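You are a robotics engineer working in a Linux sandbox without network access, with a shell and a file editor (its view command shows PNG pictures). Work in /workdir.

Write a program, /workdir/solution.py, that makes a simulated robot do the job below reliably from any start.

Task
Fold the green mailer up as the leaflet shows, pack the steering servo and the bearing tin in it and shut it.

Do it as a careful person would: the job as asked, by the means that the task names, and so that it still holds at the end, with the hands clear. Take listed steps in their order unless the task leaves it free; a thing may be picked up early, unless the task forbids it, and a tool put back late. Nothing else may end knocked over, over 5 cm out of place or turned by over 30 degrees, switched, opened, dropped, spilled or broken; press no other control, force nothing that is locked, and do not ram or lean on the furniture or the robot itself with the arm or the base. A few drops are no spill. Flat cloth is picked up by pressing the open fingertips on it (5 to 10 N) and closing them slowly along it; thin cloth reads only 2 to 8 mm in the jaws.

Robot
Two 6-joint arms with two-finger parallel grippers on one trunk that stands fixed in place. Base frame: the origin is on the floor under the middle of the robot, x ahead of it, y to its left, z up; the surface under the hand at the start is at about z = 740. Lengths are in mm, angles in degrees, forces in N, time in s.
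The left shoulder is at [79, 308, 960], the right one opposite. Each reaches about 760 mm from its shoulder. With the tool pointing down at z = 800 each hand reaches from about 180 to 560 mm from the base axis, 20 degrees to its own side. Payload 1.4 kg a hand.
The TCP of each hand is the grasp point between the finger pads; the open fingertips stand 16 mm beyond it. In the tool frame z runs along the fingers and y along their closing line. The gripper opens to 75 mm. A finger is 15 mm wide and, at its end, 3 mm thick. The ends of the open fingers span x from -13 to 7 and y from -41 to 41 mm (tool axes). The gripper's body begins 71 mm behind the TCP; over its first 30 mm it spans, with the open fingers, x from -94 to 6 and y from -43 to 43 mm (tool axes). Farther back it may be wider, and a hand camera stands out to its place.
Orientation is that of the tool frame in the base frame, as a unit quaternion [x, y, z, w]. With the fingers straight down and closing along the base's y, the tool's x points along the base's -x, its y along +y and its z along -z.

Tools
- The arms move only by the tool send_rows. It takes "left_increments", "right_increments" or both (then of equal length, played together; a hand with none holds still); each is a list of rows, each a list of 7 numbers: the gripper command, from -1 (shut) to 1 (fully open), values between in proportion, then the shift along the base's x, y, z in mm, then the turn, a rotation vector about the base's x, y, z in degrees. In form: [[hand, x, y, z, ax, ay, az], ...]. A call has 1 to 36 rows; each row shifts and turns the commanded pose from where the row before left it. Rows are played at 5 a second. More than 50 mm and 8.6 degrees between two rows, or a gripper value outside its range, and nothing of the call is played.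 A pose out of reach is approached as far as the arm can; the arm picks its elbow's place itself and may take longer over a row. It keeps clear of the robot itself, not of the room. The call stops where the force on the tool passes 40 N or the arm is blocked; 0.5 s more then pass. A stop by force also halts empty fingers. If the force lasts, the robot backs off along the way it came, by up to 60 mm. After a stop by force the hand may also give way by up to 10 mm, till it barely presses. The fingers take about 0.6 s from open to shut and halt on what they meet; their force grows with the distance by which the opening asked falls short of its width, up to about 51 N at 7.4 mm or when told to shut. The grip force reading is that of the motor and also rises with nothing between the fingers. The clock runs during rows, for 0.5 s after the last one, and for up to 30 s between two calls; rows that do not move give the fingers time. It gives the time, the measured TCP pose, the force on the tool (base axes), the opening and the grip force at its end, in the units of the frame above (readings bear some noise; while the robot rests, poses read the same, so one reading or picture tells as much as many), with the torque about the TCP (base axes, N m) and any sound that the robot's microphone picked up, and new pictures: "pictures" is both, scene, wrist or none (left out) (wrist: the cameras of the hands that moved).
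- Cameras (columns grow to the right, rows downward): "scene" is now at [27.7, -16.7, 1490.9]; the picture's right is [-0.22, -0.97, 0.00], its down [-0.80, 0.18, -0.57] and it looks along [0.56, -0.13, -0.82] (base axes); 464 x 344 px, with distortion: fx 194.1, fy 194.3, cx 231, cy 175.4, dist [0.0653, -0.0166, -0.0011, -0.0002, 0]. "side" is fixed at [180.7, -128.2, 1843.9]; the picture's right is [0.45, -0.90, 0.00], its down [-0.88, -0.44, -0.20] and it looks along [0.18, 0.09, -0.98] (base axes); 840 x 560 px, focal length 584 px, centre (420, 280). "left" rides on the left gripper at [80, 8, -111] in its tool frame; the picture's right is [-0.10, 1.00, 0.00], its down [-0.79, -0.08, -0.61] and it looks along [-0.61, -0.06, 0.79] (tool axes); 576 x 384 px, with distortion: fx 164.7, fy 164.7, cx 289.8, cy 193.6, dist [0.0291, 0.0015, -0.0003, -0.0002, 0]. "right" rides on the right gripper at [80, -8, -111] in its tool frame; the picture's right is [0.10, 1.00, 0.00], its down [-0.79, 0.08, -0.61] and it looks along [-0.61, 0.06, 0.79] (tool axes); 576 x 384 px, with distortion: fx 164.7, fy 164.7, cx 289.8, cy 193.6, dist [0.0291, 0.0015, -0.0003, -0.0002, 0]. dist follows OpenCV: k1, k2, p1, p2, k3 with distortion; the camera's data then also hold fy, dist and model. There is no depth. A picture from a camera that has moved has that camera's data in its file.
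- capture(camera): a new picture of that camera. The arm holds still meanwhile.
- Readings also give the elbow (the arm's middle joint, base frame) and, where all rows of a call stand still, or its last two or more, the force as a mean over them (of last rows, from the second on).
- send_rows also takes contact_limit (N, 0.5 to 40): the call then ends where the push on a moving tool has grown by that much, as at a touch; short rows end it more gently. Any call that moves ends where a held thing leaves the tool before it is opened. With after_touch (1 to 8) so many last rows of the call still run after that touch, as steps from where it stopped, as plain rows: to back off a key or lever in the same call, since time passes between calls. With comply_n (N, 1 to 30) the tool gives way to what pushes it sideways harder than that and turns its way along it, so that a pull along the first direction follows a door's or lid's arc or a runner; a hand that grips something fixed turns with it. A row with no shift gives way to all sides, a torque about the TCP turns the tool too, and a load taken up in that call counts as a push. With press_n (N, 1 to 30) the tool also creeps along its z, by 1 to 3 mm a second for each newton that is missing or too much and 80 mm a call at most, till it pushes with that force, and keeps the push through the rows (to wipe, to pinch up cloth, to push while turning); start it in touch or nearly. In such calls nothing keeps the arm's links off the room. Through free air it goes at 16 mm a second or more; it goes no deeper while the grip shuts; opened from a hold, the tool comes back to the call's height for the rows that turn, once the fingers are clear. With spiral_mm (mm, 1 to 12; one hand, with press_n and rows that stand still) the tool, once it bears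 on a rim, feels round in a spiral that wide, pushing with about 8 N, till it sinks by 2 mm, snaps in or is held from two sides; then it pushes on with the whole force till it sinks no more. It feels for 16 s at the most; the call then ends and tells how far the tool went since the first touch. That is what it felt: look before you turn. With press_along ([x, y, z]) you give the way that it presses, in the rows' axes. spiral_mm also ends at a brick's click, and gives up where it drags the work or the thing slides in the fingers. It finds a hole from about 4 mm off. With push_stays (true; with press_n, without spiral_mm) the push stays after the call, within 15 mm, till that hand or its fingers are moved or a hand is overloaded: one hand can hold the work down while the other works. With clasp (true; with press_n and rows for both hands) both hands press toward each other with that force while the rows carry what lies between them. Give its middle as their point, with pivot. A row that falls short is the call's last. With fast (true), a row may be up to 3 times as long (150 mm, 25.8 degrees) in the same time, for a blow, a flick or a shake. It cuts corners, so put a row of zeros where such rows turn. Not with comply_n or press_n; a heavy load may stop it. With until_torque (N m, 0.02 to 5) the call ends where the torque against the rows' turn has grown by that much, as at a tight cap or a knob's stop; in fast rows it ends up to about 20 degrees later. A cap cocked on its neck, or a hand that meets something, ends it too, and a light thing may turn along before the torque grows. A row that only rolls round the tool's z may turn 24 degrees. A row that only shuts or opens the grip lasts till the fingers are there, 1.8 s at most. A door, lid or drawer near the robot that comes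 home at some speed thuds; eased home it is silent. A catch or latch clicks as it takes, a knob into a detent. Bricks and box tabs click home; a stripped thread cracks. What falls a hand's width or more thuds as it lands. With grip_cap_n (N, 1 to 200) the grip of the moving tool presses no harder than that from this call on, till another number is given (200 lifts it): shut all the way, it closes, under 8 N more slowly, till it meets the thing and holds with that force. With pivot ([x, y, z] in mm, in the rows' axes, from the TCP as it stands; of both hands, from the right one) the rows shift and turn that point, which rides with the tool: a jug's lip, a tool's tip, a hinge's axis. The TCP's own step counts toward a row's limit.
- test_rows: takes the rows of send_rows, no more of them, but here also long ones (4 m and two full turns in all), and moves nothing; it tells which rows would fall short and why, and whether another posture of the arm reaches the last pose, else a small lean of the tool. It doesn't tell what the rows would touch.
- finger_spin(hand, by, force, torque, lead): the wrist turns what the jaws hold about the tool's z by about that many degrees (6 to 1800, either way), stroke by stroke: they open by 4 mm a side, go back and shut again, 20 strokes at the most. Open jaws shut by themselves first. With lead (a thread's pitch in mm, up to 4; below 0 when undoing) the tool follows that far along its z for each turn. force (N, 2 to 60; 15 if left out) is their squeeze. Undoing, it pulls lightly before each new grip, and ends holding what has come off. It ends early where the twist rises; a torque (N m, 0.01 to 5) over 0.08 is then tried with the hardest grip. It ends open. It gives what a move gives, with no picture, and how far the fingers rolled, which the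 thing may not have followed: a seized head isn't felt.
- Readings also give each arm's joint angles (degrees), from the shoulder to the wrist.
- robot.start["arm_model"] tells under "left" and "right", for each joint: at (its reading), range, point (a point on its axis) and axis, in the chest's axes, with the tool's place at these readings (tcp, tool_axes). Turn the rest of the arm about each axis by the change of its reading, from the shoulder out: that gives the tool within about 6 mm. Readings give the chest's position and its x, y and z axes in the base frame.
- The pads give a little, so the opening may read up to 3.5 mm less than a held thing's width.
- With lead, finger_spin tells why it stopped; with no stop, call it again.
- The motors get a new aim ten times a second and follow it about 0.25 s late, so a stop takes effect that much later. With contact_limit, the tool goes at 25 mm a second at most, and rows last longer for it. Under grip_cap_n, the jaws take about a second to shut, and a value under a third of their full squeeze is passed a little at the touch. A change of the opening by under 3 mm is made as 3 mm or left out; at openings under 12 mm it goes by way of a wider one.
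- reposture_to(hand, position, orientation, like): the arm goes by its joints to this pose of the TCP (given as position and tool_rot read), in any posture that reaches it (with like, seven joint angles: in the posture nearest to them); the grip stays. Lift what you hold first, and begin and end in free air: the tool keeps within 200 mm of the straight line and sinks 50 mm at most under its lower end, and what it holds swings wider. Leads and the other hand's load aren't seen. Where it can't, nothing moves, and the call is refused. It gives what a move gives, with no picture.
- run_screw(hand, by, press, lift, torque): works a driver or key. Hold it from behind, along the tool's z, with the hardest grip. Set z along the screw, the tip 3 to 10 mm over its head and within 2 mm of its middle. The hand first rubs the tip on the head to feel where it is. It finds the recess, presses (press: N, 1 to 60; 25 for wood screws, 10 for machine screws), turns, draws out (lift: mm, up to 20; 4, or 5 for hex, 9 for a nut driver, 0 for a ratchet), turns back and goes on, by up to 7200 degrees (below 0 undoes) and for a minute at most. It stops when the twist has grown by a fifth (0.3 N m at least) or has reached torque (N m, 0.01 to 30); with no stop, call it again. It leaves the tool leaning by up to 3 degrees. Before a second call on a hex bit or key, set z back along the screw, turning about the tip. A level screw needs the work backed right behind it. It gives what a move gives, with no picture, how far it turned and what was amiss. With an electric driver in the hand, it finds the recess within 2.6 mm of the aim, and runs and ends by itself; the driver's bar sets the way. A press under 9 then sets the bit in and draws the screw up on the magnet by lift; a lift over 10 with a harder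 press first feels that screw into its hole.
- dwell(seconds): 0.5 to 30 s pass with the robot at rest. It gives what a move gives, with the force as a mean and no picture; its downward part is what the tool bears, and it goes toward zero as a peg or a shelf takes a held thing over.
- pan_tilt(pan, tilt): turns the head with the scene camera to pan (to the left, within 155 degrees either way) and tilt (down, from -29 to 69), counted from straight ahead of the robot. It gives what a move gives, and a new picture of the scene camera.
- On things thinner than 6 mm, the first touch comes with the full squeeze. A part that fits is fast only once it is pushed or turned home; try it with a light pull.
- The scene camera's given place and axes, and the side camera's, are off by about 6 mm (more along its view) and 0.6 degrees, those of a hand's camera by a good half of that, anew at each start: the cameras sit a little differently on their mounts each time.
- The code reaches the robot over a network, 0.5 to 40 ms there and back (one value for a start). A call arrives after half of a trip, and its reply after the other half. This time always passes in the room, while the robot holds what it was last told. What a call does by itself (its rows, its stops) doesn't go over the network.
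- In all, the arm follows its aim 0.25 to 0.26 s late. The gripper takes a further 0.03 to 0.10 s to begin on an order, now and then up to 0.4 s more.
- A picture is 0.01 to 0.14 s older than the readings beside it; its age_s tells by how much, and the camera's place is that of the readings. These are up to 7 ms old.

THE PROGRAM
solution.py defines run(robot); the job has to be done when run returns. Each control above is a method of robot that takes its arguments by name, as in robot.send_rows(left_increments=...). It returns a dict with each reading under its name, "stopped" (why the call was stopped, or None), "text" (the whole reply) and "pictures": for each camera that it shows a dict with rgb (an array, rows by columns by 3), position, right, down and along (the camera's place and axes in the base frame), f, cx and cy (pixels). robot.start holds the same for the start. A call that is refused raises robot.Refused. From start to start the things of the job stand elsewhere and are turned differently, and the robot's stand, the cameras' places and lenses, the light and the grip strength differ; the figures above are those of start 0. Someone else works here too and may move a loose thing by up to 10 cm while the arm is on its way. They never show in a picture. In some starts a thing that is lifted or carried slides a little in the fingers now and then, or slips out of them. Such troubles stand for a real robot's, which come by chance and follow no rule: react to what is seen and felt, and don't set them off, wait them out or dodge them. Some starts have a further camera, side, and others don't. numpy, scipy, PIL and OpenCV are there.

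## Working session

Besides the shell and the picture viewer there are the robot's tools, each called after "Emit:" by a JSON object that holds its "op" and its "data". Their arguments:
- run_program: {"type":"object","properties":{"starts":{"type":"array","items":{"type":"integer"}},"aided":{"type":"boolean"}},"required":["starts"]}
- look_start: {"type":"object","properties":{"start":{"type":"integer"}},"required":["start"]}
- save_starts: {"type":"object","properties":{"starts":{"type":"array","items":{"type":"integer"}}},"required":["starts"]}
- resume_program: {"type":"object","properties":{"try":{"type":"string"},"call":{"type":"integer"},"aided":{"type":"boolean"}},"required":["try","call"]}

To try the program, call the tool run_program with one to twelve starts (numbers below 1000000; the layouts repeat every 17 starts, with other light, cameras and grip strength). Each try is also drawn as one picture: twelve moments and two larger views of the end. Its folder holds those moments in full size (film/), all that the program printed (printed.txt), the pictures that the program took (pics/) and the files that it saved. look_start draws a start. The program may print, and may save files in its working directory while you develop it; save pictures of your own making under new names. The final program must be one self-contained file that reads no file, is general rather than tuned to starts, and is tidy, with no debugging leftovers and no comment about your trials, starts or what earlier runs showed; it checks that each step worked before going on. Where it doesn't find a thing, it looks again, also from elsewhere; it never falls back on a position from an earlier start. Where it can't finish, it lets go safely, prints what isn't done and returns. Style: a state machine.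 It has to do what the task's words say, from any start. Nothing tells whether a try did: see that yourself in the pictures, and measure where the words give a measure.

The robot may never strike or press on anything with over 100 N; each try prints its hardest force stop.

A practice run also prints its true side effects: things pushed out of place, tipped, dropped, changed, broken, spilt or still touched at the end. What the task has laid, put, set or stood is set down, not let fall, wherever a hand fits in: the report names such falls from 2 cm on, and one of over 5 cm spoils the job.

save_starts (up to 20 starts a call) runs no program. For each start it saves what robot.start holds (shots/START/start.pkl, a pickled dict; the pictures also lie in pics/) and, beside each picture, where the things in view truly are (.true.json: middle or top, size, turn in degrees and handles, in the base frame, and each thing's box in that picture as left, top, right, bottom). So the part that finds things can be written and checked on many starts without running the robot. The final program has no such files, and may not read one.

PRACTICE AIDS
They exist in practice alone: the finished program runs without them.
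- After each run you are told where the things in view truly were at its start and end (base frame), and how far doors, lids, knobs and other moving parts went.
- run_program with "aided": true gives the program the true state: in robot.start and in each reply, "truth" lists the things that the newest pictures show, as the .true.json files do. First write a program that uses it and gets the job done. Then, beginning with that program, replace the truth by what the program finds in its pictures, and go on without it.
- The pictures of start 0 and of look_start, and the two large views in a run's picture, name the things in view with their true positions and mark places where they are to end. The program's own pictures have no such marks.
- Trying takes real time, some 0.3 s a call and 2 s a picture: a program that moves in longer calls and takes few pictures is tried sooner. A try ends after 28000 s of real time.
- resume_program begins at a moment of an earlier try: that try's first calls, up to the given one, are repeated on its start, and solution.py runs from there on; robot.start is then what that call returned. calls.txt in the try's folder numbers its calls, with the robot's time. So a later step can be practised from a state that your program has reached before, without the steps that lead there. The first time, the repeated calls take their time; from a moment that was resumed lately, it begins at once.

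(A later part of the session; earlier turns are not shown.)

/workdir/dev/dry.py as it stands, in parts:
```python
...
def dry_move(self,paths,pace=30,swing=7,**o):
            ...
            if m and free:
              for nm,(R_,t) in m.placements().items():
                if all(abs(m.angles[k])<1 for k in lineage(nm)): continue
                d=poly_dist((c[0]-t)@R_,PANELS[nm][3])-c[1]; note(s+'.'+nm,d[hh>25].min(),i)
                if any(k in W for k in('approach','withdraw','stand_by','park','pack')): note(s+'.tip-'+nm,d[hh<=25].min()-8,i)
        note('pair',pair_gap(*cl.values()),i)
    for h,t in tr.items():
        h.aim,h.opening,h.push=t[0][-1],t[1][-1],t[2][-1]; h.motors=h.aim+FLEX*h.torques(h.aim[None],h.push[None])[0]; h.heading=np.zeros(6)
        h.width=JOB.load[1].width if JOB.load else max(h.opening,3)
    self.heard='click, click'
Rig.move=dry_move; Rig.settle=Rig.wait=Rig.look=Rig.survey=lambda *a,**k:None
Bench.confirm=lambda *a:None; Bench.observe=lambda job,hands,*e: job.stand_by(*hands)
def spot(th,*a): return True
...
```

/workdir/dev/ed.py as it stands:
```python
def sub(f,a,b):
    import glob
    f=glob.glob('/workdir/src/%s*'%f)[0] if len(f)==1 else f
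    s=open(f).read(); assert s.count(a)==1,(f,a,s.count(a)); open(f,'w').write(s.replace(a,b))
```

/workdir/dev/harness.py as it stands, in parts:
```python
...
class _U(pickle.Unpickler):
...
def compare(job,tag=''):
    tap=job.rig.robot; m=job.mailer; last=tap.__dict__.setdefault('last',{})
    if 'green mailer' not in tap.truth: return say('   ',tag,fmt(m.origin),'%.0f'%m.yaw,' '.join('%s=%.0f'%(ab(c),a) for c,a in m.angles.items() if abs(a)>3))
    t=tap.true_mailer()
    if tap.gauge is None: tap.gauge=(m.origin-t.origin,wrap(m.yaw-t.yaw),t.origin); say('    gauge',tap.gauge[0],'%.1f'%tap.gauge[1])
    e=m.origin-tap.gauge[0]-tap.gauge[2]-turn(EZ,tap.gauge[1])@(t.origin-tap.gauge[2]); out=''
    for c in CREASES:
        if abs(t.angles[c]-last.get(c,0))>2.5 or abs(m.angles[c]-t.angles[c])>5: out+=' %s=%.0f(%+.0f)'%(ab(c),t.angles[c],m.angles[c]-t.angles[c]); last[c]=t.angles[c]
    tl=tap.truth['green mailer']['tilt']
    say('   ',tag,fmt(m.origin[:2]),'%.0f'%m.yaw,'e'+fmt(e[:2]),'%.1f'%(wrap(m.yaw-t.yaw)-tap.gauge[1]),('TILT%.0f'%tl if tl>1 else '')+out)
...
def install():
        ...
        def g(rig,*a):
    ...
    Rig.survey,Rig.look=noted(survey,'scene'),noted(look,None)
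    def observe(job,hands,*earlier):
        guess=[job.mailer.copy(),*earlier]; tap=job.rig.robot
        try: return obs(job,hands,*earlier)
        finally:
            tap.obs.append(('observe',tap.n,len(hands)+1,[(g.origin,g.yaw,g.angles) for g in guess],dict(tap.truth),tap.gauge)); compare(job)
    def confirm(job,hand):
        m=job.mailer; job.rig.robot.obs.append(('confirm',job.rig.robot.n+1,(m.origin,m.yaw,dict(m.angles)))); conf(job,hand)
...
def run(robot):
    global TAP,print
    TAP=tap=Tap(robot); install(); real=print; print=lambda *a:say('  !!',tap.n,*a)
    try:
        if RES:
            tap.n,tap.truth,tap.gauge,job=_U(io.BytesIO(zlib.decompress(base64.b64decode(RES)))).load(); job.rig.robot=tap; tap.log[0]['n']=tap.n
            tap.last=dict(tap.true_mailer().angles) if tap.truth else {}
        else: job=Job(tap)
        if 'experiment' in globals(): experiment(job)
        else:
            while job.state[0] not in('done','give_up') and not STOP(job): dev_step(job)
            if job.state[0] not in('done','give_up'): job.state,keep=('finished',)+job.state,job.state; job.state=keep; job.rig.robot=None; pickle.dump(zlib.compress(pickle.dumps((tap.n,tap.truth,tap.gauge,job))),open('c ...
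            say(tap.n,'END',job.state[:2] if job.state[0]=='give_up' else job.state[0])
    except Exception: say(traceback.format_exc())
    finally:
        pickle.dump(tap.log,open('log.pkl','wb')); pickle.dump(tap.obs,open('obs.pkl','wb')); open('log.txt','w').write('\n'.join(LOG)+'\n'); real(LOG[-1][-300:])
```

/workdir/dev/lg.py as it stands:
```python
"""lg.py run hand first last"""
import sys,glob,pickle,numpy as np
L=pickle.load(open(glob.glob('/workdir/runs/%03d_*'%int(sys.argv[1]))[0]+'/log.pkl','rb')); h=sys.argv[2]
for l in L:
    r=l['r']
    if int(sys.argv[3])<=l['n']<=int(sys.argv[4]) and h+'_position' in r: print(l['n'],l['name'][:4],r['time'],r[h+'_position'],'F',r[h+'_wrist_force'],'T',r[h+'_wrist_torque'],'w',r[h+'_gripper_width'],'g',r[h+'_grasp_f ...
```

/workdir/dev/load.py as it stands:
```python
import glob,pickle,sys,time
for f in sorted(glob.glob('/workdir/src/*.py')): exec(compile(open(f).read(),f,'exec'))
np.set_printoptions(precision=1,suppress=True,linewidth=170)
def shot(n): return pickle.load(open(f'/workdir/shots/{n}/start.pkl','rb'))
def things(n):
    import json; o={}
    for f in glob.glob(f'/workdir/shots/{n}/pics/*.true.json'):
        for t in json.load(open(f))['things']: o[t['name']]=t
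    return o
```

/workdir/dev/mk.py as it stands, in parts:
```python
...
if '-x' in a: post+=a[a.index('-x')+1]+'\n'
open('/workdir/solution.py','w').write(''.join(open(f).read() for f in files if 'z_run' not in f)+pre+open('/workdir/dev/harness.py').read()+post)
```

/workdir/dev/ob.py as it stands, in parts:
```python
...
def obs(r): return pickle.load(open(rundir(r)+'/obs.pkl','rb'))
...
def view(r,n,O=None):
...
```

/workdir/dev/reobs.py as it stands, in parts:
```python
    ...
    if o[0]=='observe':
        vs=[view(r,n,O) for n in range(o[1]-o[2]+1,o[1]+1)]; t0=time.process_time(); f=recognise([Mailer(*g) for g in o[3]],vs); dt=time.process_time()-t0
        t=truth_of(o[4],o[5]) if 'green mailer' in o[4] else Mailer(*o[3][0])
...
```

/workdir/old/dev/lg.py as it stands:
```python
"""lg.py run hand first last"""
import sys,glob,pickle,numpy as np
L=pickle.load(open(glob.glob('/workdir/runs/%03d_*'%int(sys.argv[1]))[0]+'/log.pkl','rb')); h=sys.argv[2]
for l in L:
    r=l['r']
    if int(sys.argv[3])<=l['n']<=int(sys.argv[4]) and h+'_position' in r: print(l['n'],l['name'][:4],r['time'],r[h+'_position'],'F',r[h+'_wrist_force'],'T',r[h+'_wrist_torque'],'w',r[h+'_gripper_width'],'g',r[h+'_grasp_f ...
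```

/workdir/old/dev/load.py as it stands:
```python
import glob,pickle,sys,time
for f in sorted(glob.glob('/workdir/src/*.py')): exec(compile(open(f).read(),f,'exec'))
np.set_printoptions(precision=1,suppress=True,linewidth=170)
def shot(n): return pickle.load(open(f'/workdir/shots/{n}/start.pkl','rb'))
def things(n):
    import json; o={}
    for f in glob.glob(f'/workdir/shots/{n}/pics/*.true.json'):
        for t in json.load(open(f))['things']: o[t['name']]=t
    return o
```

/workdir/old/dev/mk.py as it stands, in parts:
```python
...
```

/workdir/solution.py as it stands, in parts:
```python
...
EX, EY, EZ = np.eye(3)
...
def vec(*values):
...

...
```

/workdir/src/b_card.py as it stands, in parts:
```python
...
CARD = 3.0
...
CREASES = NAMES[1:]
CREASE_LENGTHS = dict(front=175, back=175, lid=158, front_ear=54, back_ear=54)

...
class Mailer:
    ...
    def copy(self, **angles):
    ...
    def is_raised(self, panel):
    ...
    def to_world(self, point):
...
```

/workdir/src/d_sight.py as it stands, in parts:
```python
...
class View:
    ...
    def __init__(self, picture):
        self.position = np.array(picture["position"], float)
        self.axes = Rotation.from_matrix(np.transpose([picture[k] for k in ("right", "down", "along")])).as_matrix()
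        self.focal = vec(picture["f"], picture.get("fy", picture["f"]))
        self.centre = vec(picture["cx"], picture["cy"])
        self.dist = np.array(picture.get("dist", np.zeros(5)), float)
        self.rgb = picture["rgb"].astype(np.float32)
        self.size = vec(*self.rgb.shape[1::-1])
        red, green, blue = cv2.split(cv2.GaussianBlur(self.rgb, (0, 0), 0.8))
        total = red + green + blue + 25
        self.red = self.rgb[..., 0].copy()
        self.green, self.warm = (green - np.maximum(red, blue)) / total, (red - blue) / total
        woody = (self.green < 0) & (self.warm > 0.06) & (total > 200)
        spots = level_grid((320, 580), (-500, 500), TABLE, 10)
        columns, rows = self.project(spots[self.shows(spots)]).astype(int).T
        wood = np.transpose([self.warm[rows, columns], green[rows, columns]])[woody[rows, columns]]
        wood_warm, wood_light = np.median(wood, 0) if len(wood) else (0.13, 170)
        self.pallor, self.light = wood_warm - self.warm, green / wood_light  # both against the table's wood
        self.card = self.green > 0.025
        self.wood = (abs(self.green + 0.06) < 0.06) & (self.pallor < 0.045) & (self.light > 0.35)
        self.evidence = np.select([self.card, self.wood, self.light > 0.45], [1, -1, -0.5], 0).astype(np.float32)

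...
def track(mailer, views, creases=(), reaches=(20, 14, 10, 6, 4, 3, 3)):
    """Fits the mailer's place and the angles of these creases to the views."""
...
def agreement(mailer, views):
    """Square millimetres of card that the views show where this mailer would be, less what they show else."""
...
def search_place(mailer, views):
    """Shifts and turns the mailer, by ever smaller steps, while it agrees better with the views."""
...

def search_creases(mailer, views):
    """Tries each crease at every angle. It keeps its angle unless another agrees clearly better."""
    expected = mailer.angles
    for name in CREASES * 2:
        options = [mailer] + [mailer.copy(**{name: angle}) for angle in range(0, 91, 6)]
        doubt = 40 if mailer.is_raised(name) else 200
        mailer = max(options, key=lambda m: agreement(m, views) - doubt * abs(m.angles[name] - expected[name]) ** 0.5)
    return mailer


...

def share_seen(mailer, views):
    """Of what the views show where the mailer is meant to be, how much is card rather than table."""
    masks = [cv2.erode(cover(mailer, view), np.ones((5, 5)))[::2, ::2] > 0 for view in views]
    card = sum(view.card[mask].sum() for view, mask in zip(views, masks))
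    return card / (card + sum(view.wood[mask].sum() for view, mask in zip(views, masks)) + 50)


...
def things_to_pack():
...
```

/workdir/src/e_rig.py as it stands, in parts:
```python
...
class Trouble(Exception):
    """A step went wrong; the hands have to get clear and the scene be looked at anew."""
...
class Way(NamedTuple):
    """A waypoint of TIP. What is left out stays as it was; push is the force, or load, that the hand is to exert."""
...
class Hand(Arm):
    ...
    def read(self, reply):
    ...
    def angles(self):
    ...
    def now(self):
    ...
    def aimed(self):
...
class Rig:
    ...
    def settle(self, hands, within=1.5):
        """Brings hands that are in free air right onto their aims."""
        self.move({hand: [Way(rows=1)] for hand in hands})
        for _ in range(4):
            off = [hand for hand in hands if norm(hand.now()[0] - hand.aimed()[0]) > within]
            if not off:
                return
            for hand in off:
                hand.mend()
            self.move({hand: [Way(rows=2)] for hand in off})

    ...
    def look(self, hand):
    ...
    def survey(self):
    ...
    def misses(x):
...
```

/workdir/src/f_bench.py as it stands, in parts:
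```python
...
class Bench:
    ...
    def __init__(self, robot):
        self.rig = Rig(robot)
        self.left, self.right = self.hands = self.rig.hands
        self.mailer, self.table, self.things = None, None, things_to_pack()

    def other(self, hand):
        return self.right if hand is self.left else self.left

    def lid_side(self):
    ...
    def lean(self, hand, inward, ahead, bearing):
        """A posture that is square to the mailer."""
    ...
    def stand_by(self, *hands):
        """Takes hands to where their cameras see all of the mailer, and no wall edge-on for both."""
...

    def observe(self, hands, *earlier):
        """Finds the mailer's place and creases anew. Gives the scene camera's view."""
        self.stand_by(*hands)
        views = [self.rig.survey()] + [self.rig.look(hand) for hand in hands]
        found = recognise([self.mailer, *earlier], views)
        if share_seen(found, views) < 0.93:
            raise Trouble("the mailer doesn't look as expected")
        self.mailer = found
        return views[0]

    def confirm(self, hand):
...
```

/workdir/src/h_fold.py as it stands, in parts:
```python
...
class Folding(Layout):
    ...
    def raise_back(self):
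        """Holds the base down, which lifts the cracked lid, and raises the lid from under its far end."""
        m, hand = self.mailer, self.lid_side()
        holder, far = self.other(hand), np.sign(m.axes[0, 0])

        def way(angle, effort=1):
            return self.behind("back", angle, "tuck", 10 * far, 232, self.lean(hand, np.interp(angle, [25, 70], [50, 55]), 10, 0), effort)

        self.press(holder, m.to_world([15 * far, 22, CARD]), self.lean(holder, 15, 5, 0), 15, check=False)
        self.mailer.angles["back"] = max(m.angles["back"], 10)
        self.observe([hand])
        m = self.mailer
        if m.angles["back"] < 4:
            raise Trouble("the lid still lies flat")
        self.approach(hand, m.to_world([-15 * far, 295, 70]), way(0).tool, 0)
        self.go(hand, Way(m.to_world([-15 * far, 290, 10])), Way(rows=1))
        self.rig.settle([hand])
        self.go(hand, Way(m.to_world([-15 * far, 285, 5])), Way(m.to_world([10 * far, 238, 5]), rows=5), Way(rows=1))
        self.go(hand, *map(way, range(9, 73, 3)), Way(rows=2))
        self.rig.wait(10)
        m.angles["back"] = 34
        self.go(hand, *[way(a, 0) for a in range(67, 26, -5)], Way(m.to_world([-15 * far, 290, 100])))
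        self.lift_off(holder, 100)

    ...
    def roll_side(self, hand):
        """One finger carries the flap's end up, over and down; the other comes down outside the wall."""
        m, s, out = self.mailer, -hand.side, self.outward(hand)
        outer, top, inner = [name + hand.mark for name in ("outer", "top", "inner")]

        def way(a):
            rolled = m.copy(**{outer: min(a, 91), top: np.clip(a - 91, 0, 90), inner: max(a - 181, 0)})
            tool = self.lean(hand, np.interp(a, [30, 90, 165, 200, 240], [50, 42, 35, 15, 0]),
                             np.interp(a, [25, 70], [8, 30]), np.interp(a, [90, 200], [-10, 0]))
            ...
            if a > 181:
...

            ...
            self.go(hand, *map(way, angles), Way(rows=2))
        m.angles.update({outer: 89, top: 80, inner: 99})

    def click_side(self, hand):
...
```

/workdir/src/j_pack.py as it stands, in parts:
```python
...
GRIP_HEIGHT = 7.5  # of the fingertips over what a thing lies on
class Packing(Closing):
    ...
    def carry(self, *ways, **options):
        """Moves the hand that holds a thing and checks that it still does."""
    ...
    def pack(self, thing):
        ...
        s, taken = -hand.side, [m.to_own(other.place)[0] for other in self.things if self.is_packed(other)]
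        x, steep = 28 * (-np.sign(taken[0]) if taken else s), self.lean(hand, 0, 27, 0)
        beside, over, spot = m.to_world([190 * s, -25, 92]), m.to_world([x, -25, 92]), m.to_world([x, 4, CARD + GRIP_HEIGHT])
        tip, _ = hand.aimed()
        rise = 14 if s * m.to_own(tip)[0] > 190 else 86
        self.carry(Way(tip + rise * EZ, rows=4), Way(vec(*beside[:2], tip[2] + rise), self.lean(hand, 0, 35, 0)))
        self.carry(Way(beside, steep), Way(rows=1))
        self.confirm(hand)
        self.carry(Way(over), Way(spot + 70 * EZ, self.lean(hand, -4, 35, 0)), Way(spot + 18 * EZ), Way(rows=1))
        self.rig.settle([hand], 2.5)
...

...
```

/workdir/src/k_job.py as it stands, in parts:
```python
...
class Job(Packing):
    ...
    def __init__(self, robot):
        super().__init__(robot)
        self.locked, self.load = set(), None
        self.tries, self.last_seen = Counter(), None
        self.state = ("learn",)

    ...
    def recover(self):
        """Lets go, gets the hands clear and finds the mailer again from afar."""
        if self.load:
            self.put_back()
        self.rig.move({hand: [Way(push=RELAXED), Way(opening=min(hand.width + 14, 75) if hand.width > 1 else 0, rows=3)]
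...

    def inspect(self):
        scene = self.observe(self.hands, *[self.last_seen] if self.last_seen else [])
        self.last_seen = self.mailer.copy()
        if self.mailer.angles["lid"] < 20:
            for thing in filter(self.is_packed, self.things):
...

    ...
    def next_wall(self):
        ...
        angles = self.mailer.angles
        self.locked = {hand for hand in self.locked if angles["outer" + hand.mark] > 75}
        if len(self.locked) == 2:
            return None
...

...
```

```bash
cd /workdir; sed -i 's/\bBODY\b/PALM/g' src/c_arm.py
(python3 dev/dry.py "[15]" > tmp/d1.txt 2>&1 &  python3 dev/dry.py "[5]" > tmp/d2.txt 2>&1; wait); grep -h "route\|learn\|rror\|pair\|body" tmp/d1.txt tmp/d2.txt | cut -c1-250
```

```text
15 learn clear slide spin spin crack_front fold_front crack_back raise_back shift fold_back shift fold_ears fold_ears make_side make_side fold_wing fold_wing pack pack crack_tuck shut done
  spin>descend:121 pair 44@1/7#15
  crack_front:32 L.body 24@0/7#15
   route spin>stand_by>withdraw ['15L 12>12', '15L 15>15']
   route spin>approach ['15L 24>30(0, 35)']
   route shift>grip_front>approach ['15L 3>34(0, 35)']
   route inspect>stand_by>withdraw ['15L 7>7', '15R 7>7', '15L 14>14', '15R 14>14', '15L 20>26(0, 35)', '15R 20>27(0, 35)', '15L 13>13']
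   route fold_ears>press>approach ['15R 12>24(-35, 0)']
   route fold_wing>press>approach ['15R -6>27(-70, 0)']
5 learn clear clear slide spin spin slide crack_front fold_front crack_back raise_back shift fold_back shift fold_ears fold_ears make_side make_side fold_wing fold_wing pack pack crack_tuck shut done
  spin:108 R.body 19@9/12#5
  crack_front:31 R.body 22@12/14#5
  crack_front:32 R.body 20@0/7#5
   route spin>stand_by>withdraw ['5R 12>12', '5R 15>15']
   route shift>grip_front>approach ['5R -0>34(0, 35)']
   route fold_back>approach ['5L 4>4']
   route inspect>stand_by>withdraw ['5L 7>7', '5R 7>7', '5L 14>14', '5R 14>14', '5L 20>26(0, 35)', '5R 20>27(0, 35)', '5L 13>13']
   route fold_ears>press>approach ['5R 12>24(-35, 0)']
   route fold_wing>press>approach ['5R -6>27(-70, 0)']
```

```bash
cd /workdir; python3 dev/mk.py -r 59 223 -x "STOP=lambda job: job.tries['recover',]>=3"
```

```text
/workdir/runs/059_start15/ck_0223_shift.pkl
```

Emit:
{"op": "resume_program", "data": {"try": "059_start15", "call": 223, "aided": true}}

```text
start 15: the program ran to its end; ended at 1044 s after 256 calls; force stops 2, the hardest at 42 N; side effects: none; picture: runs/060_start15/film.png
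truly, at the start (base frame, mm): green mailer middle [364.0, -44.0, 741.0], turned -73.0 degrees; steering servo middle [481.0, 223.0, 750.0], turned -75.0 degrees; green mailer inside top [367.0, -43.0, 743.0], turned -73.0 degrees; bearing tin middle [467.0, -410.0, 748.0], turned -74.0 degrees; green mailer left outer wall middle [328.0, 71.0, 741.0], turned to -0.0 degrees (shut 90.0, open 0.0); green mailer left wall top middle [318.0, 102.0, 741.0], turned to 0.0 degrees (shut 90.0, open 0.0); green mailer left inner wall middle [308.0, 133.0, 741.0], turned to 0.0 degrees (shut 90.0, open 0.0); green mailer left back ear middle [409.0, 86.0, 741.0], turned to 0.0 degrees (shut 90.0, open 0.0); green mailer left front ear middle [252.0, 37.0, 741.0], turned to -0.0 degrees (shut 90.0, open 0.0); green mailer back wall middle [443.0, -19.0, 741.0], turned to -0.0 degrees (shut 90.0, open 0.0); green mailer front wall middle [284.0, -69.0, 741.0], turned to 0.0 degrees (shut 90.0, open 0.0); green mailer left lid wing middle [492.0, 102.0, 741.0], turned to 0.0 degrees (shut 90.0, open 0.0); green mailer lid middle [521.0, 5.0, 741.0], turned to -0.0 degrees (shut 90.0, open 0.0); green mailer right outer wall middle [400.0, -159.0, 741.0], turned to -0.0 degrees (shut 90.0, open 0.0); green mailer right back ear middle [475.0, -126.0, 741.0], turned to 0.0 degrees (shut 90.0, open 0.0); green mailer right front ear middle [318.0, -175.0, 741.0], turned to -0.0 degrees (shut 90.0, open 0.0)
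truly, at the end (base frame, mm): green mailer middle [430.0, -51.0, 741.0], turned -94.0 degrees; steering servo middle [420.0, 460.0, 750.0], turned 0.0 degrees; green mailer inside top [434.0, -51.0, 743.0], turned -94.0 degrees; bearing tin middle [467.0, -410.0, 748.0], turned -74.0 degrees; green mailer right lid wing middle [453.0, -135.0, 852.0], turned to 84.6 degrees (shut 90.0, open 0.0); green mailer right wall top middle [423.0, -139.0, 801.0], turned to 80.6 degrees (shut 90.0, open 0.0); green mailer right front ear middle [393.0, -136.0, 770.0], turned to 89.5 degrees (shut 90.0, open 0.0); green mailer right outer wall middle [423.0, -142.0, 771.0], turned to 89.6 degrees (shut 90.0, open 0.0); green mailer right inner wall middle [423.0, -135.0, 773.0], turned to 98.6 degrees (shut 90.0, open 0.0); green mailer right back ear middle [454.0, -141.0, 770.0], turned to 89.5 degrees (shut 90.0, open 0.0)
truly, parts that move: green mailer left outer wall turns from 90 (shut) to 0 (open) degrees: -0 at the start, -0 to 90.4 on the way, 90.1 at the end; green mailer left wall top turns from 90 (shut) to 0 (open) degrees: 0 at the start, -4.5 to 98.8 on the way, 93.1 at the end; green mailer left inner wall turns from 90 (shut) to 0 (open) degrees: 0 at the start, -0.6 to 107.8 on the way, 86.1 at the end; green mailer left back ear turns from 90 (shut) to 0 (open) degrees: 0 at the start, -2.2 to 137.6 on the way, 89.7 at the end; green mailer left front ear turns from 90 (shut) to 0 (open) degrees: -0 at the start, -0.6 to 143.1 on the way, 89.7 at the end; green mailer back wall turns from 90 (shut) to 0 (open) degrees: -0 at the start, -0 to 89.8 on the way, 89.6 at the end; green mailer front wall turns from 90 (shut) to 0 (open) degrees: 0 at the start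, 0 to 89.6 on the way, 89.6 at the end; green mailer left lid wing turns from 90 (shut) to 0 (open) degrees: 0 at the start, 0 to 146.4 on the way, 75.5 at the end
479 END inspect
```

```bash
cd /workdir; cat runs/060*/log.txt | cut -c1-200
```

```text
223 shift 
     (352,2) -90 e(1,1) -0.9  back=29(-1)
241 fold_back
     (348,3) -90 e(-0,1) -0.1  back=84(-0) lid=7(+0)
259 shift 
     (396,1) -90 e(0,0) -0.7  back=81(+0)
275 fold_ears right 
     (397,-0) -90 e(-0,1) -0.8  front=76(+1) back=74(+0) feR=84(+8) beR=83(+5)
304 fold_ears left 
     (398,-0) -90 e(0,0) -0.6  feR=84(+7) beR=83(+6) feL=85(+5) beL=82(+5)
335 make_side right
     (400,1) -89 e(2,2) -0.6  front=85(+0) tuck=1(+6) oR=18(+1) beR=83(+7) feL=85(+11) beL=82(+7) wL=2(+88)
    368 heard click, click
     (397,1) -88 e(0,0) -0.6  front=88(+1) back=88(+0) oR=90(+1) tR=81(+3) iR=98(-99) feR=90(-6) beR=90(-7) feL=85(+6) beL=82(+8)
375 make_side left
     (397,-6) -89 e(0,-1) 0.1  oR=90(+6) iR=98(-99) feR=90(-6) beR=90(-13) oL=20(-0) feL=85(+7) beL=82(+5)
    410 heard click, click
     (396,-4) -91 e(0,0) -1.1  iR=99(-99) oL=90(+0) tL=81(-1) iL=98(+2) feL=90(-6) beL=90(-8)
417 fold_wing right
     (396,-4) -91 e(1,0) -0.3  lid=4(+1) iR=99(-94) feR=90(-6) beR=90(-6) wR=85(+0) feL=90(-6) beL=90(-8)
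438 fold_wing left
     (397,-3) -91 e(1,1) -0.4  iR=99(-94) feR=90(-8) beR=90(-6) feL=90(-7) beL=90(-8) wL=87(+1)
456 pack steering servo
    spot 463 steer 10 0.72 (401,459) e(-5,-1) -2
    473 pack>settle in row 2 (left hand): the force on the tool passed its limit at 42 N (th
  !! 473 pack: stopped in row 2 (left hand): the force on the tool passed its limit at 42 N (the readings are from after the stop); the commanded pose is now the measured one
473 recover
    476 put_back>set_down>go_ in row 1 (left hand): the force on the tool passed its limit at 40 N (th
  !! 476 recover: stopped in row 1 (left hand): the force on the tool passed its limit at 40 N (the readings are from after the stop); the commanded pose is now the measured one
476 recover
479 END inspect
```

```bash
cd /workdir; python3 dev/lg.py 60 left 466 478 | cut -c1-130; python3 dev/reobs.py 60 456 469 470; ls runs/060*/film
```

```text
466 send 1022.6 [373.9, 184.1, 773.2] F [-3.3, 1.0, -0.2] T [0.01, -0.06, -0.03] w 31.0 g 17.0 {} 
467 send 1024.0 [377.6, 185.4, 846.4] F [0.3, -0.7, -2.8] T [0.0, -0.11, 0.03] w 31.0 g 17.1 {} 
469 send 1026.8 [417.5, 12.9, 814.5] F [-2.9, 0.6, 12.8] T [0.18, 0.01, 0.1] w 31.0 g 17.3 {} 
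470 send 1027.5 [417.7, 13.0, 814.4] F [-4.2, 1.2, 13.6] T [0.2, 0.07, 0.12] w 31.0 g 17.3 {} 
471 send 1028.5 [417.9, 14.1, 812.1] F [-7.1, 2.1, 23.2] T [0.44, -0.04, 0.02] w 31.0 g 17.5 {} 
472 send 1029.5 [416.6, 15.6, 806.8] F [-10.0, 3.0, 29.6] T [0.59, -0.22, 0.15] w 31.0 g 16.8 {} 
473 send 1030.6 [418.9, 13.8, 814.1] F [-3.0, 0.0, 7.7] T [0.1, -0.03, 0.04] w 31.0 g 16.7 {} stopped in row 2 (left hand): the fo
474 send 1035.0 [387.0, 448.9, 758.8] F [-2.9, -1.2, 0.5] T [-0.02, 0.08, 0.07] w 31.0 g 16.7 {} 
475 send 1036.8 [406.0, 456.8, 754.9] F [-1.5, -0.6, 11.4] T [0.02, 0.11, 0.02] w 30.9 g 17.1 {} 
476 send 1037.5 [405.8, 457.1, 753.0] F [-2.8, -0.1, 4.3] T [-0.12, 0.0, -0.08] w 40.8 g 0.1 {} stopped in row 1 (left hand): the 
477 send 1039.1 [405.9, 458.3, 753.7] F [1.2, 0.7, -0.1] T [0.0, 0.02, 0.0] w 54.9 g 0.2 {} 
478 send 1044.1 [244.4, 426.6, 962.7] F [-3.8, -1.1, -2.0] T [-0.03, -0.05, -0.02] w 54.9 g 0.1 {} 
456 observe 2.8s share 0.985 [0.7 1.3 0. ] -0.4 score-truth 242 tR=81(+3) iR=99(-94) feR=90(-8) beR=90(-6) feL=90(-7) beL=90(-8)
00_352s.png
01_424s.png
02_464s.png
03_523s.png
04_583s.png
05_635s.png
06_715s.png
07_762s.png
08_853s.png
09_942s.png
10_1003s.png
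11_1044s.png
```

View /workdir/tmp/a.png

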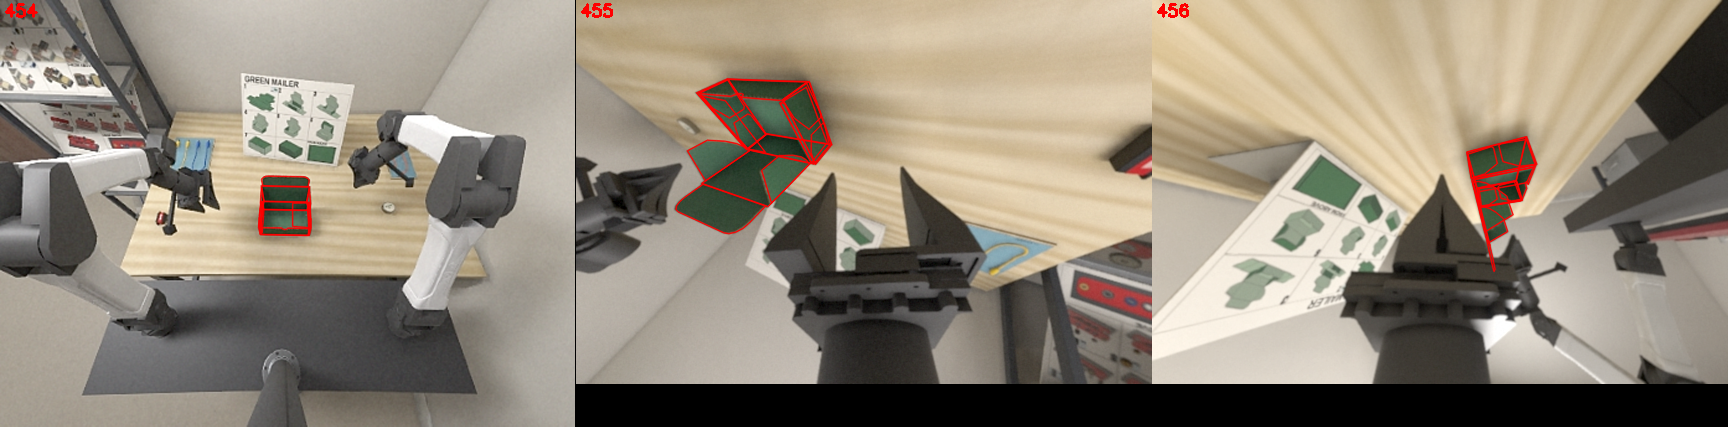

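```bash
cd /workdir; python3 - <<'E'
exec(open('/workdir/dev/ed.py').read())
sub('d',"[1, -1, -0.5], 0)","[1, -1, -0.25], 0)")
s=open('src/d_sight.py').read(); a=s.index('def search_creases'); b=s.index('def share_seen')
s=s[:a]+'''def search_creases(mailer, views, creases):
    """Tries these creases at every angle. Each keeps its angle unless another agrees clearly better."""
    expected = mailer.angles
    for name in creases * 2:
        options = [mailer] + [mailer.copy(**{name: angle}) for angle in range(0, 91, 6)]
        doubt = 70 if mailer.is_raised(name) else 200
        mailer = max(options, key=lambda m: agreement(m, views) - doubt * abs(m.angles[name] - expected[name]) ** 0.5)
    return mailer


def recognise(guesses, views, doubtful, fixed):
    """The mailer as the views show it, from the best of these guesses. Doubtful creases may be at any angle."""
    found = [search_place(search_creases(search_place(guess, views), views, doubtful), views) for guess in guesses]
    best = found[np.argmax([agreement(mailer, views) - 400 * rank for rank, mailer in enumerate(found)])]
    free = [name for name in CREASES if best.is_raised(name) and name not in fixed and "top" not in name]
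    return track(best, views, free, (8, 6, 4, 3, 3))


'''+s[b:]
open('src/d_sight.py','w').write(s)
sub('f',"""    def observe(self, hands, *earlier):
        \"\"\"Finds the mailer's place and creases anew. Gives the scene camera's view.\"\"\"
        self.stand_by(*hands)
        views = [self.rig.survey()] + [self.rig.look(hand) for hand in hands]
        found = recognise([self.mailer, *earlier], views)
        if share_seen(found, views) < 0.93:
            raise Trouble("the mailer doesn't look as expected")
        self.mailer = found
        return views[0]
""","""    def observe(self, *hands):
        \"\"\"Finds the mailer's place and creases anew. Gives the scene camera's view.\"\"\"
        self.stand_by(*hands)
        views = [self.rig.survey()] + [self.rig.look(hand) for hand in hands]
        fixed = [name + hand.mark for hand in self.locked for name in LOCKED] + ["front", "back"] * bool(self.locked)
        changed = {name: angle for name, angle in self.last_seen.items() if abs(angle - self.mailer.angles[name]) > 3}
        doubtful = [name for name in CREASES if name not in fixed and (self.upset or name in changed)]
        guesses = [self.mailer] + [self.mailer.copy(**{name: changed[name] for name in doubtful if name in changed})] * bool(changed)
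        found = recognise(guesses, views, doubtful, fixed)
        if share_seen(found, views) < 0.93:
            raise Trouble("the mailer doesn't look as expected")
        self.mailer, self.last_seen, self.upset = found, dict(found.angles), False
        return views[0]
""")
sub('f',"""        self.mailer, self.table, self.things = None, None, things_to_pack()
""","""        self.mailer, self.table, self.things = None, None, things_to_pack()
        self.locked = set()  # the hands whose side walls have clicked home
        self.last_seen, self.upset = dict.fromkeys(CREASES, 0), False
        self.held = None  # a hand, the thing in it and where it was taken
""")
sub('b',"CREASE_LENGTHS =","LOCKED = dict(outer=89.6, top=81, inner=99, front_ear=89.5, back_ear=89.5)  # a finished side\nCREASE_LENGTHS =")
sub('h',"""        self.observe([hand])
        m = self.mailer""","""        self.observe(hand)
        m = self.mailer""")
sub('h',"self.observe([hand])","self.observe(hand)")
sub('h',"        m.angles.update({outer: 89, top: 80, inner: 99})\n","        m.angles.update({name + hand.mark: angle for name, angle in LOCKED.items()}, front=89, back=89)\n")
sub('k',"""        self.locked, self.load = set(), None
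        self.tries, self.last_seen = Counter(), None
        self.state = ("learn",)""","""        self.state, self.tries = ("learn",), Counter()""")
sub('k',"""        scene = self.observe(self.hands, *[self.last_seen] if self.last_seen else [])
        self.last_seen = self.mailer.copy()
""","""        scene = self.observe(*self.hands)
""")
sub('k',"""        self.locked = {hand for hand in self.locked if angles["outer" + hand.mark] > 75}
""","")
sub('k',"""        if self.load:
""","""        self.upset = True
        if self.load:
""")
import re
for f in ('src/j_pack.py','src/k_job.py','dev/dry.py'):
    s=open(f).read(); open(f,'w').write(s.replace('self.load','self.held').replace('JOB.load','JOB.held'))
sub('e',"""            off = [hand for hand in hands if norm(hand.now()[0] - hand.aimed()[0]) > within]
            if not off:
                return
""","""            misses = {hand: norm(hand.now()[0] - hand.aimed()[0]) for hand in hands}
            off = [hand for hand in hands if misses[hand] > within]
            if max(misses.values()) > 15:
                raise Trouble("something is in the way")
            if not off:
                return
""")
sub('j',"self.lean(hand, 0, 27, 0)","self.lean(hand, 0, 21, 0)")
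sub('j',"m.to_world([190 * s, -25, 92]), m.to_world([x, -25, 92]), m.to_world([x, 4, CARD + GRIP_HEIGHT])","m.to_world([190 * s, -45, 98]), m.to_world([x, -45, 98]), m.to_world([x, 3, CARD + GRIP_HEIGHT])")
sub('j',"self.carry(Way(over), Way(spot + 70 * EZ, self.lean(hand, -4, 35, 0)), Way(spot + 18 * EZ), Way(rows=1))",
"self.carry(Way(over), Way(rows=1), Way(m.to_world([x, -10, 78]), self.lean(hand, -4, 35, 0)), Way(spot + 18 * EZ), Way(rows=1), pace=15)")
sub('j',"Way(vec(*beside[:2], tip[2] + rise), self.lean(hand, 0, 35, 0)))","Way(beside * vec(1, 1, 0) + vec(25, 0, tip[2] + rise), self.lean(hand, 0, 35, 0)))")
sub('dev/dry.py',"lambda job,hands,*e: job.stand_by(*hands)","lambda job,*hands: job.stand_by(*hands)")
sub('dev/harness.py',"""    def observe(job,hands,*earlier):
        guess=[job.mailer.copy(),*earlier]; tap=job.rig.robot
        try: return obs(job,hands,*earlier)
        finally:
            tap.obs.append(('observe',tap.n,len(hands)+1,[(g.origin,g.yaw,g.angles) for g in guess],dict(tap.truth),tap.gauge)); compare(job)
""","""    global recognise
    rec=recognise
    def recognise(guess,views,*a):
        TAP.obs.append(('observe',TAP.n,len(views),[(g.origin,g.yaw,dict(g.angles)) for g in guess],dict(TAP.truth),TAP.gauge,a)); return rec(guess,views,*a)
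    def observe(job,*hands):
        try: return obs(job,*hands)
        finally: compare(job)
""")
sub('dev/harness.py',"job.rig.robot=tap; tap.log[0]['n']=tap.n","job.rig.robot=tap; tap.log[0]['n']=tap.n; globals().get('patch',id)(job)")
sub('dev/harness.py',"abs(m.angles[c]-t.angles[c])>5:","abs(m.angles[c]-t.angles[c])>(15 if 'ear' in c else 5):")
sub('dev/reobs.py',"for g in o[3]],vs)","for g in o[3]],vs,*o[6])")
E
cat > tmp/x1.py <<'E'
def patch(job):
    job.held=None; job.upset=False; job.mailer.angles.update({n+s:a for n,a in LOCKED.items() for s in 'LR'}); job.last_seen=dict(job.mailer.angles); job.tries['recover',]=0
STOP=lambda job: job.tries['recover',]>=2
E
python3 dev/dry.py "[15]" 2>&1 | grep "pack\|learn\|rror" | cut -c1-200; python3 dev/mk.py -r 60 456 -f tmp/x1.py
```

```text
15 learn clear slide spin spin crack_front fold_front crack_back raise_back shift fold_back shift fold_ears fold_ears make_side make_side fold_wing fold_wing pack pack crack_tuck shut done
  pack>set_down:69 R.innerR 9@0/4#15; R.wingR 6@0/4#15
  pack>set_down:70 R.wingR 6@0/4#15
{'clear': (490, 380), 'raise_back': (380, 354), 'fold_ears': (291, 289), 'make_side': (346, 470), 'pack': (505, 381)}
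/workdir/runs/060_start15/ck_0456_pack.pkl
```

Emit:
{"op": "resume_program", "data": {"try": "060_start15", "call": 456, "aided": true}}

```text
start 15: the program ran to its end; ended at 1224 s after 116 calls; force stops 0; side effects: none; picture: runs/061_start15/film.png
truly, at the start (base frame, mm): green mailer middle [364.0, -44.0, 741.0], turned -73.0 degrees; steering servo middle [481.0, 223.0, 750.0], turned -75.0 degrees; green mailer inside top [367.0, -43.0, 743.0], turned -73.0 degrees; bearing tin middle [467.0, -410.0, 748.0], turned -74.0 degrees; green mailer left outer wall middle [328.0, 71.0, 741.0], turned to -0.0 degrees (shut 90.0, open 0.0); green mailer left wall top middle [318.0, 102.0, 741.0], turned to 0.0 degrees (shut 90.0, open 0.0); green mailer left inner wall middle [308.0, 133.0, 741.0], turned to 0.0 degrees (shut 90.0, open 0.0); green mailer left back ear middle [409.0, 86.0, 741.0], turned to 0.0 degrees (shut 90.0, open 0.0); green mailer left front ear middle [252.0, 37.0, 741.0], turned to -0.0 degrees (shut 90.0, open 0.0); green mailer back wall middle [443.0, -19.0, 741.0], turned to -0.0 degrees (shut 90.0, open 0.0); green mailer front wall middle [284.0, -69.0, 741.0], turned to 0.0 degrees (shut 90.0, open 0.0); green mailer left lid wing middle [492.0, 102.0, 741.0], turned to 0.0 degrees (shut 90.0, open 0.0); green mailer lid middle [521.0, 5.0, 741.0], turned to -0.0 degrees (shut 90.0, open 0.0); green mailer right outer wall middle [400.0, -159.0, 741.0], turned to -0.0 degrees (shut 90.0, open 0.0); green mailer right back ear middle [475.0, -126.0, 741.0], turned to 0.0 degrees (shut 90.0, open 0.0); green mailer right front ear middle [318.0, -175.0, 741.0], turned to -0.0 degrees (shut 90.0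, open 0.0)
truly, at the end (base frame, mm): green mailer middle [416.0, 1.0, 741.0], turned -91.0 degrees; green mailer inside top [420.0, 1.0, 743.0], turned -91.0 degrees; bearing tin middle [420.0, -26.0, 751.0], turned -87.0 degrees; green mailer left wall top middle [418.0, 88.0, 801.0], turned to 81.2 degrees (shut 90.0, open 0.0); green mailer left front ear middle [387.0, 89.0, 770.0], turned to 89.5 degrees (shut 90.0, open 0.0); green mailer left outer wall middle [418.0, 92.0, 771.0], turned to 89.6 degrees (shut 90.0, open 0.0); green mailer left inner wall middle [417.0, 85.0, 773.0], turned to 98.0 degrees (shut 90.0, open 0.0); green mailer left lid wing middle [418.0, 81.0, 777.0], turned to 89.0 degrees (shut 90.0, open 0.0); green mailer right wall top middle [414.0, -87.0, 801.0], turned to 80.6 degrees (shut 90.0, open 0.0); green mailer left back ear middle [447.0, 88.0, 769.0], turned to 89.5 degrees (shut 90.0, open 0.0); green mailer right back ear middle [443.0, -88.0, 769.0], turned to 89.5 degrees (shut 90.0, open 0.0); green mailer right outer wall middle [414.0, -90.0, 771.0], turned to 89.6 degrees (shut 90.0, open 0.0); green mailer right inner wall middle [414.0, -83.0, 773.0], turned to 98.6 degrees (shut 90.0, open 0.0); green mailer right lid wing middle [415.0, -79.0, 777.0], turned to 89.0 degrees (shut 90.0, open 0.0); green mailer right front ear middle [383.0, -86.0, 770.0], turned to 89.5 degrees (shut 90.0, open 0.0); green mailer lid middle [416.0, 1.0, 798.0], turned to 91.4 degrees (shut 90.0, open 0.0)
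truly, parts that move: green mailer left outer wall turns from 90 (shut) to 0 (open) degrees: -0 at the start, -0 to 90.4 on the way, 89.6 at the end; green mailer left wall top turns from 90 (shut) to 0 (open) degrees: 0 at the start, -1.4 to 98.8 on the way, 81.2 at the end; green mailer left inner wall turns from 90 (shut) to 0 (open) degrees: 0 at the start, -0.6 to 107.8 on the way, 98 at the end; green mailer left back ear turns from 90 (shut) to 0 (open) degrees: 0 at the start, -2.2 to 137.6 on the way, 89.5 at the end; green mailer left front ear turns from 90 (shut) to 0 (open) degrees: -0 at the start, -0.6 to 143.1 on the way, 89.5 at the end; green mailer back wall turns from 90 (shut) to 0 (open) degrees: -0 at the start, -0 to 91.3 on the way, 91.2 at the end; green mailer front wall turns from 90 (shut) to 0 (open) degrees: 0 at the start, 0 to 89.9 on the way, 89.2 at the end; green mailer left lid wing turns from 90 (shut) to 0 (open) degrees: 0 at the start, 0 to 146.4 on the way, 89 at the end
572 END done
```

```bash
cd /workdir; cat runs/061*/log.txt | cut -c1-200
```

```text
456 pack steering servo
    spot 462 steer 10 0.73 (400,459) e(-6,-1) -2
    466 pack>carry>go_ in row 4 (left hand): the held thing left the tool; the commanded pose i
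  !! 468 pack: the steering servo isn't in the jaws
468 recover
     (397,-4) -91 e(1,1) -0.5 
475 seek steering servo
    spot 477 steer 600 0.63 (378,184) e(-2,-2) 3
     (398,-4) -91 e(1,1) -0.4 
481 pack steering servo
    spot 487 steer 10 0.67 (378,184) e(-2,-2) -1
     (398,-4) -91 e(1,1) -0.5 
    spot 501 steer 75 0.75 (409,23) e(5,-2) -6
503 pack bearing tin
    spot 510 beari 10 0.86 (461,-405) e(3,2)
     (398,-4) -91 e(1,1) -0.5 
    spot 524 steer 75 0.76 (409,23) e(5,-2) -6
    spot 524 beari 75 0.81 (403,-33) e(2,0)
526 crack_tuck
     (398,-4) -91 e(0,1) -0.6  tuck=35(+4)
    spot 541 steer 75 0.78 (411,21) e(7,-3) -10
    spot 541 beari 75 0.83 (403,-35) e(2,-2)
543 shut
     (407,5) -91 e(0,1) -0.8  lid=91(-4) tuck=88(-4) wR=89(-5)
572 END done
```

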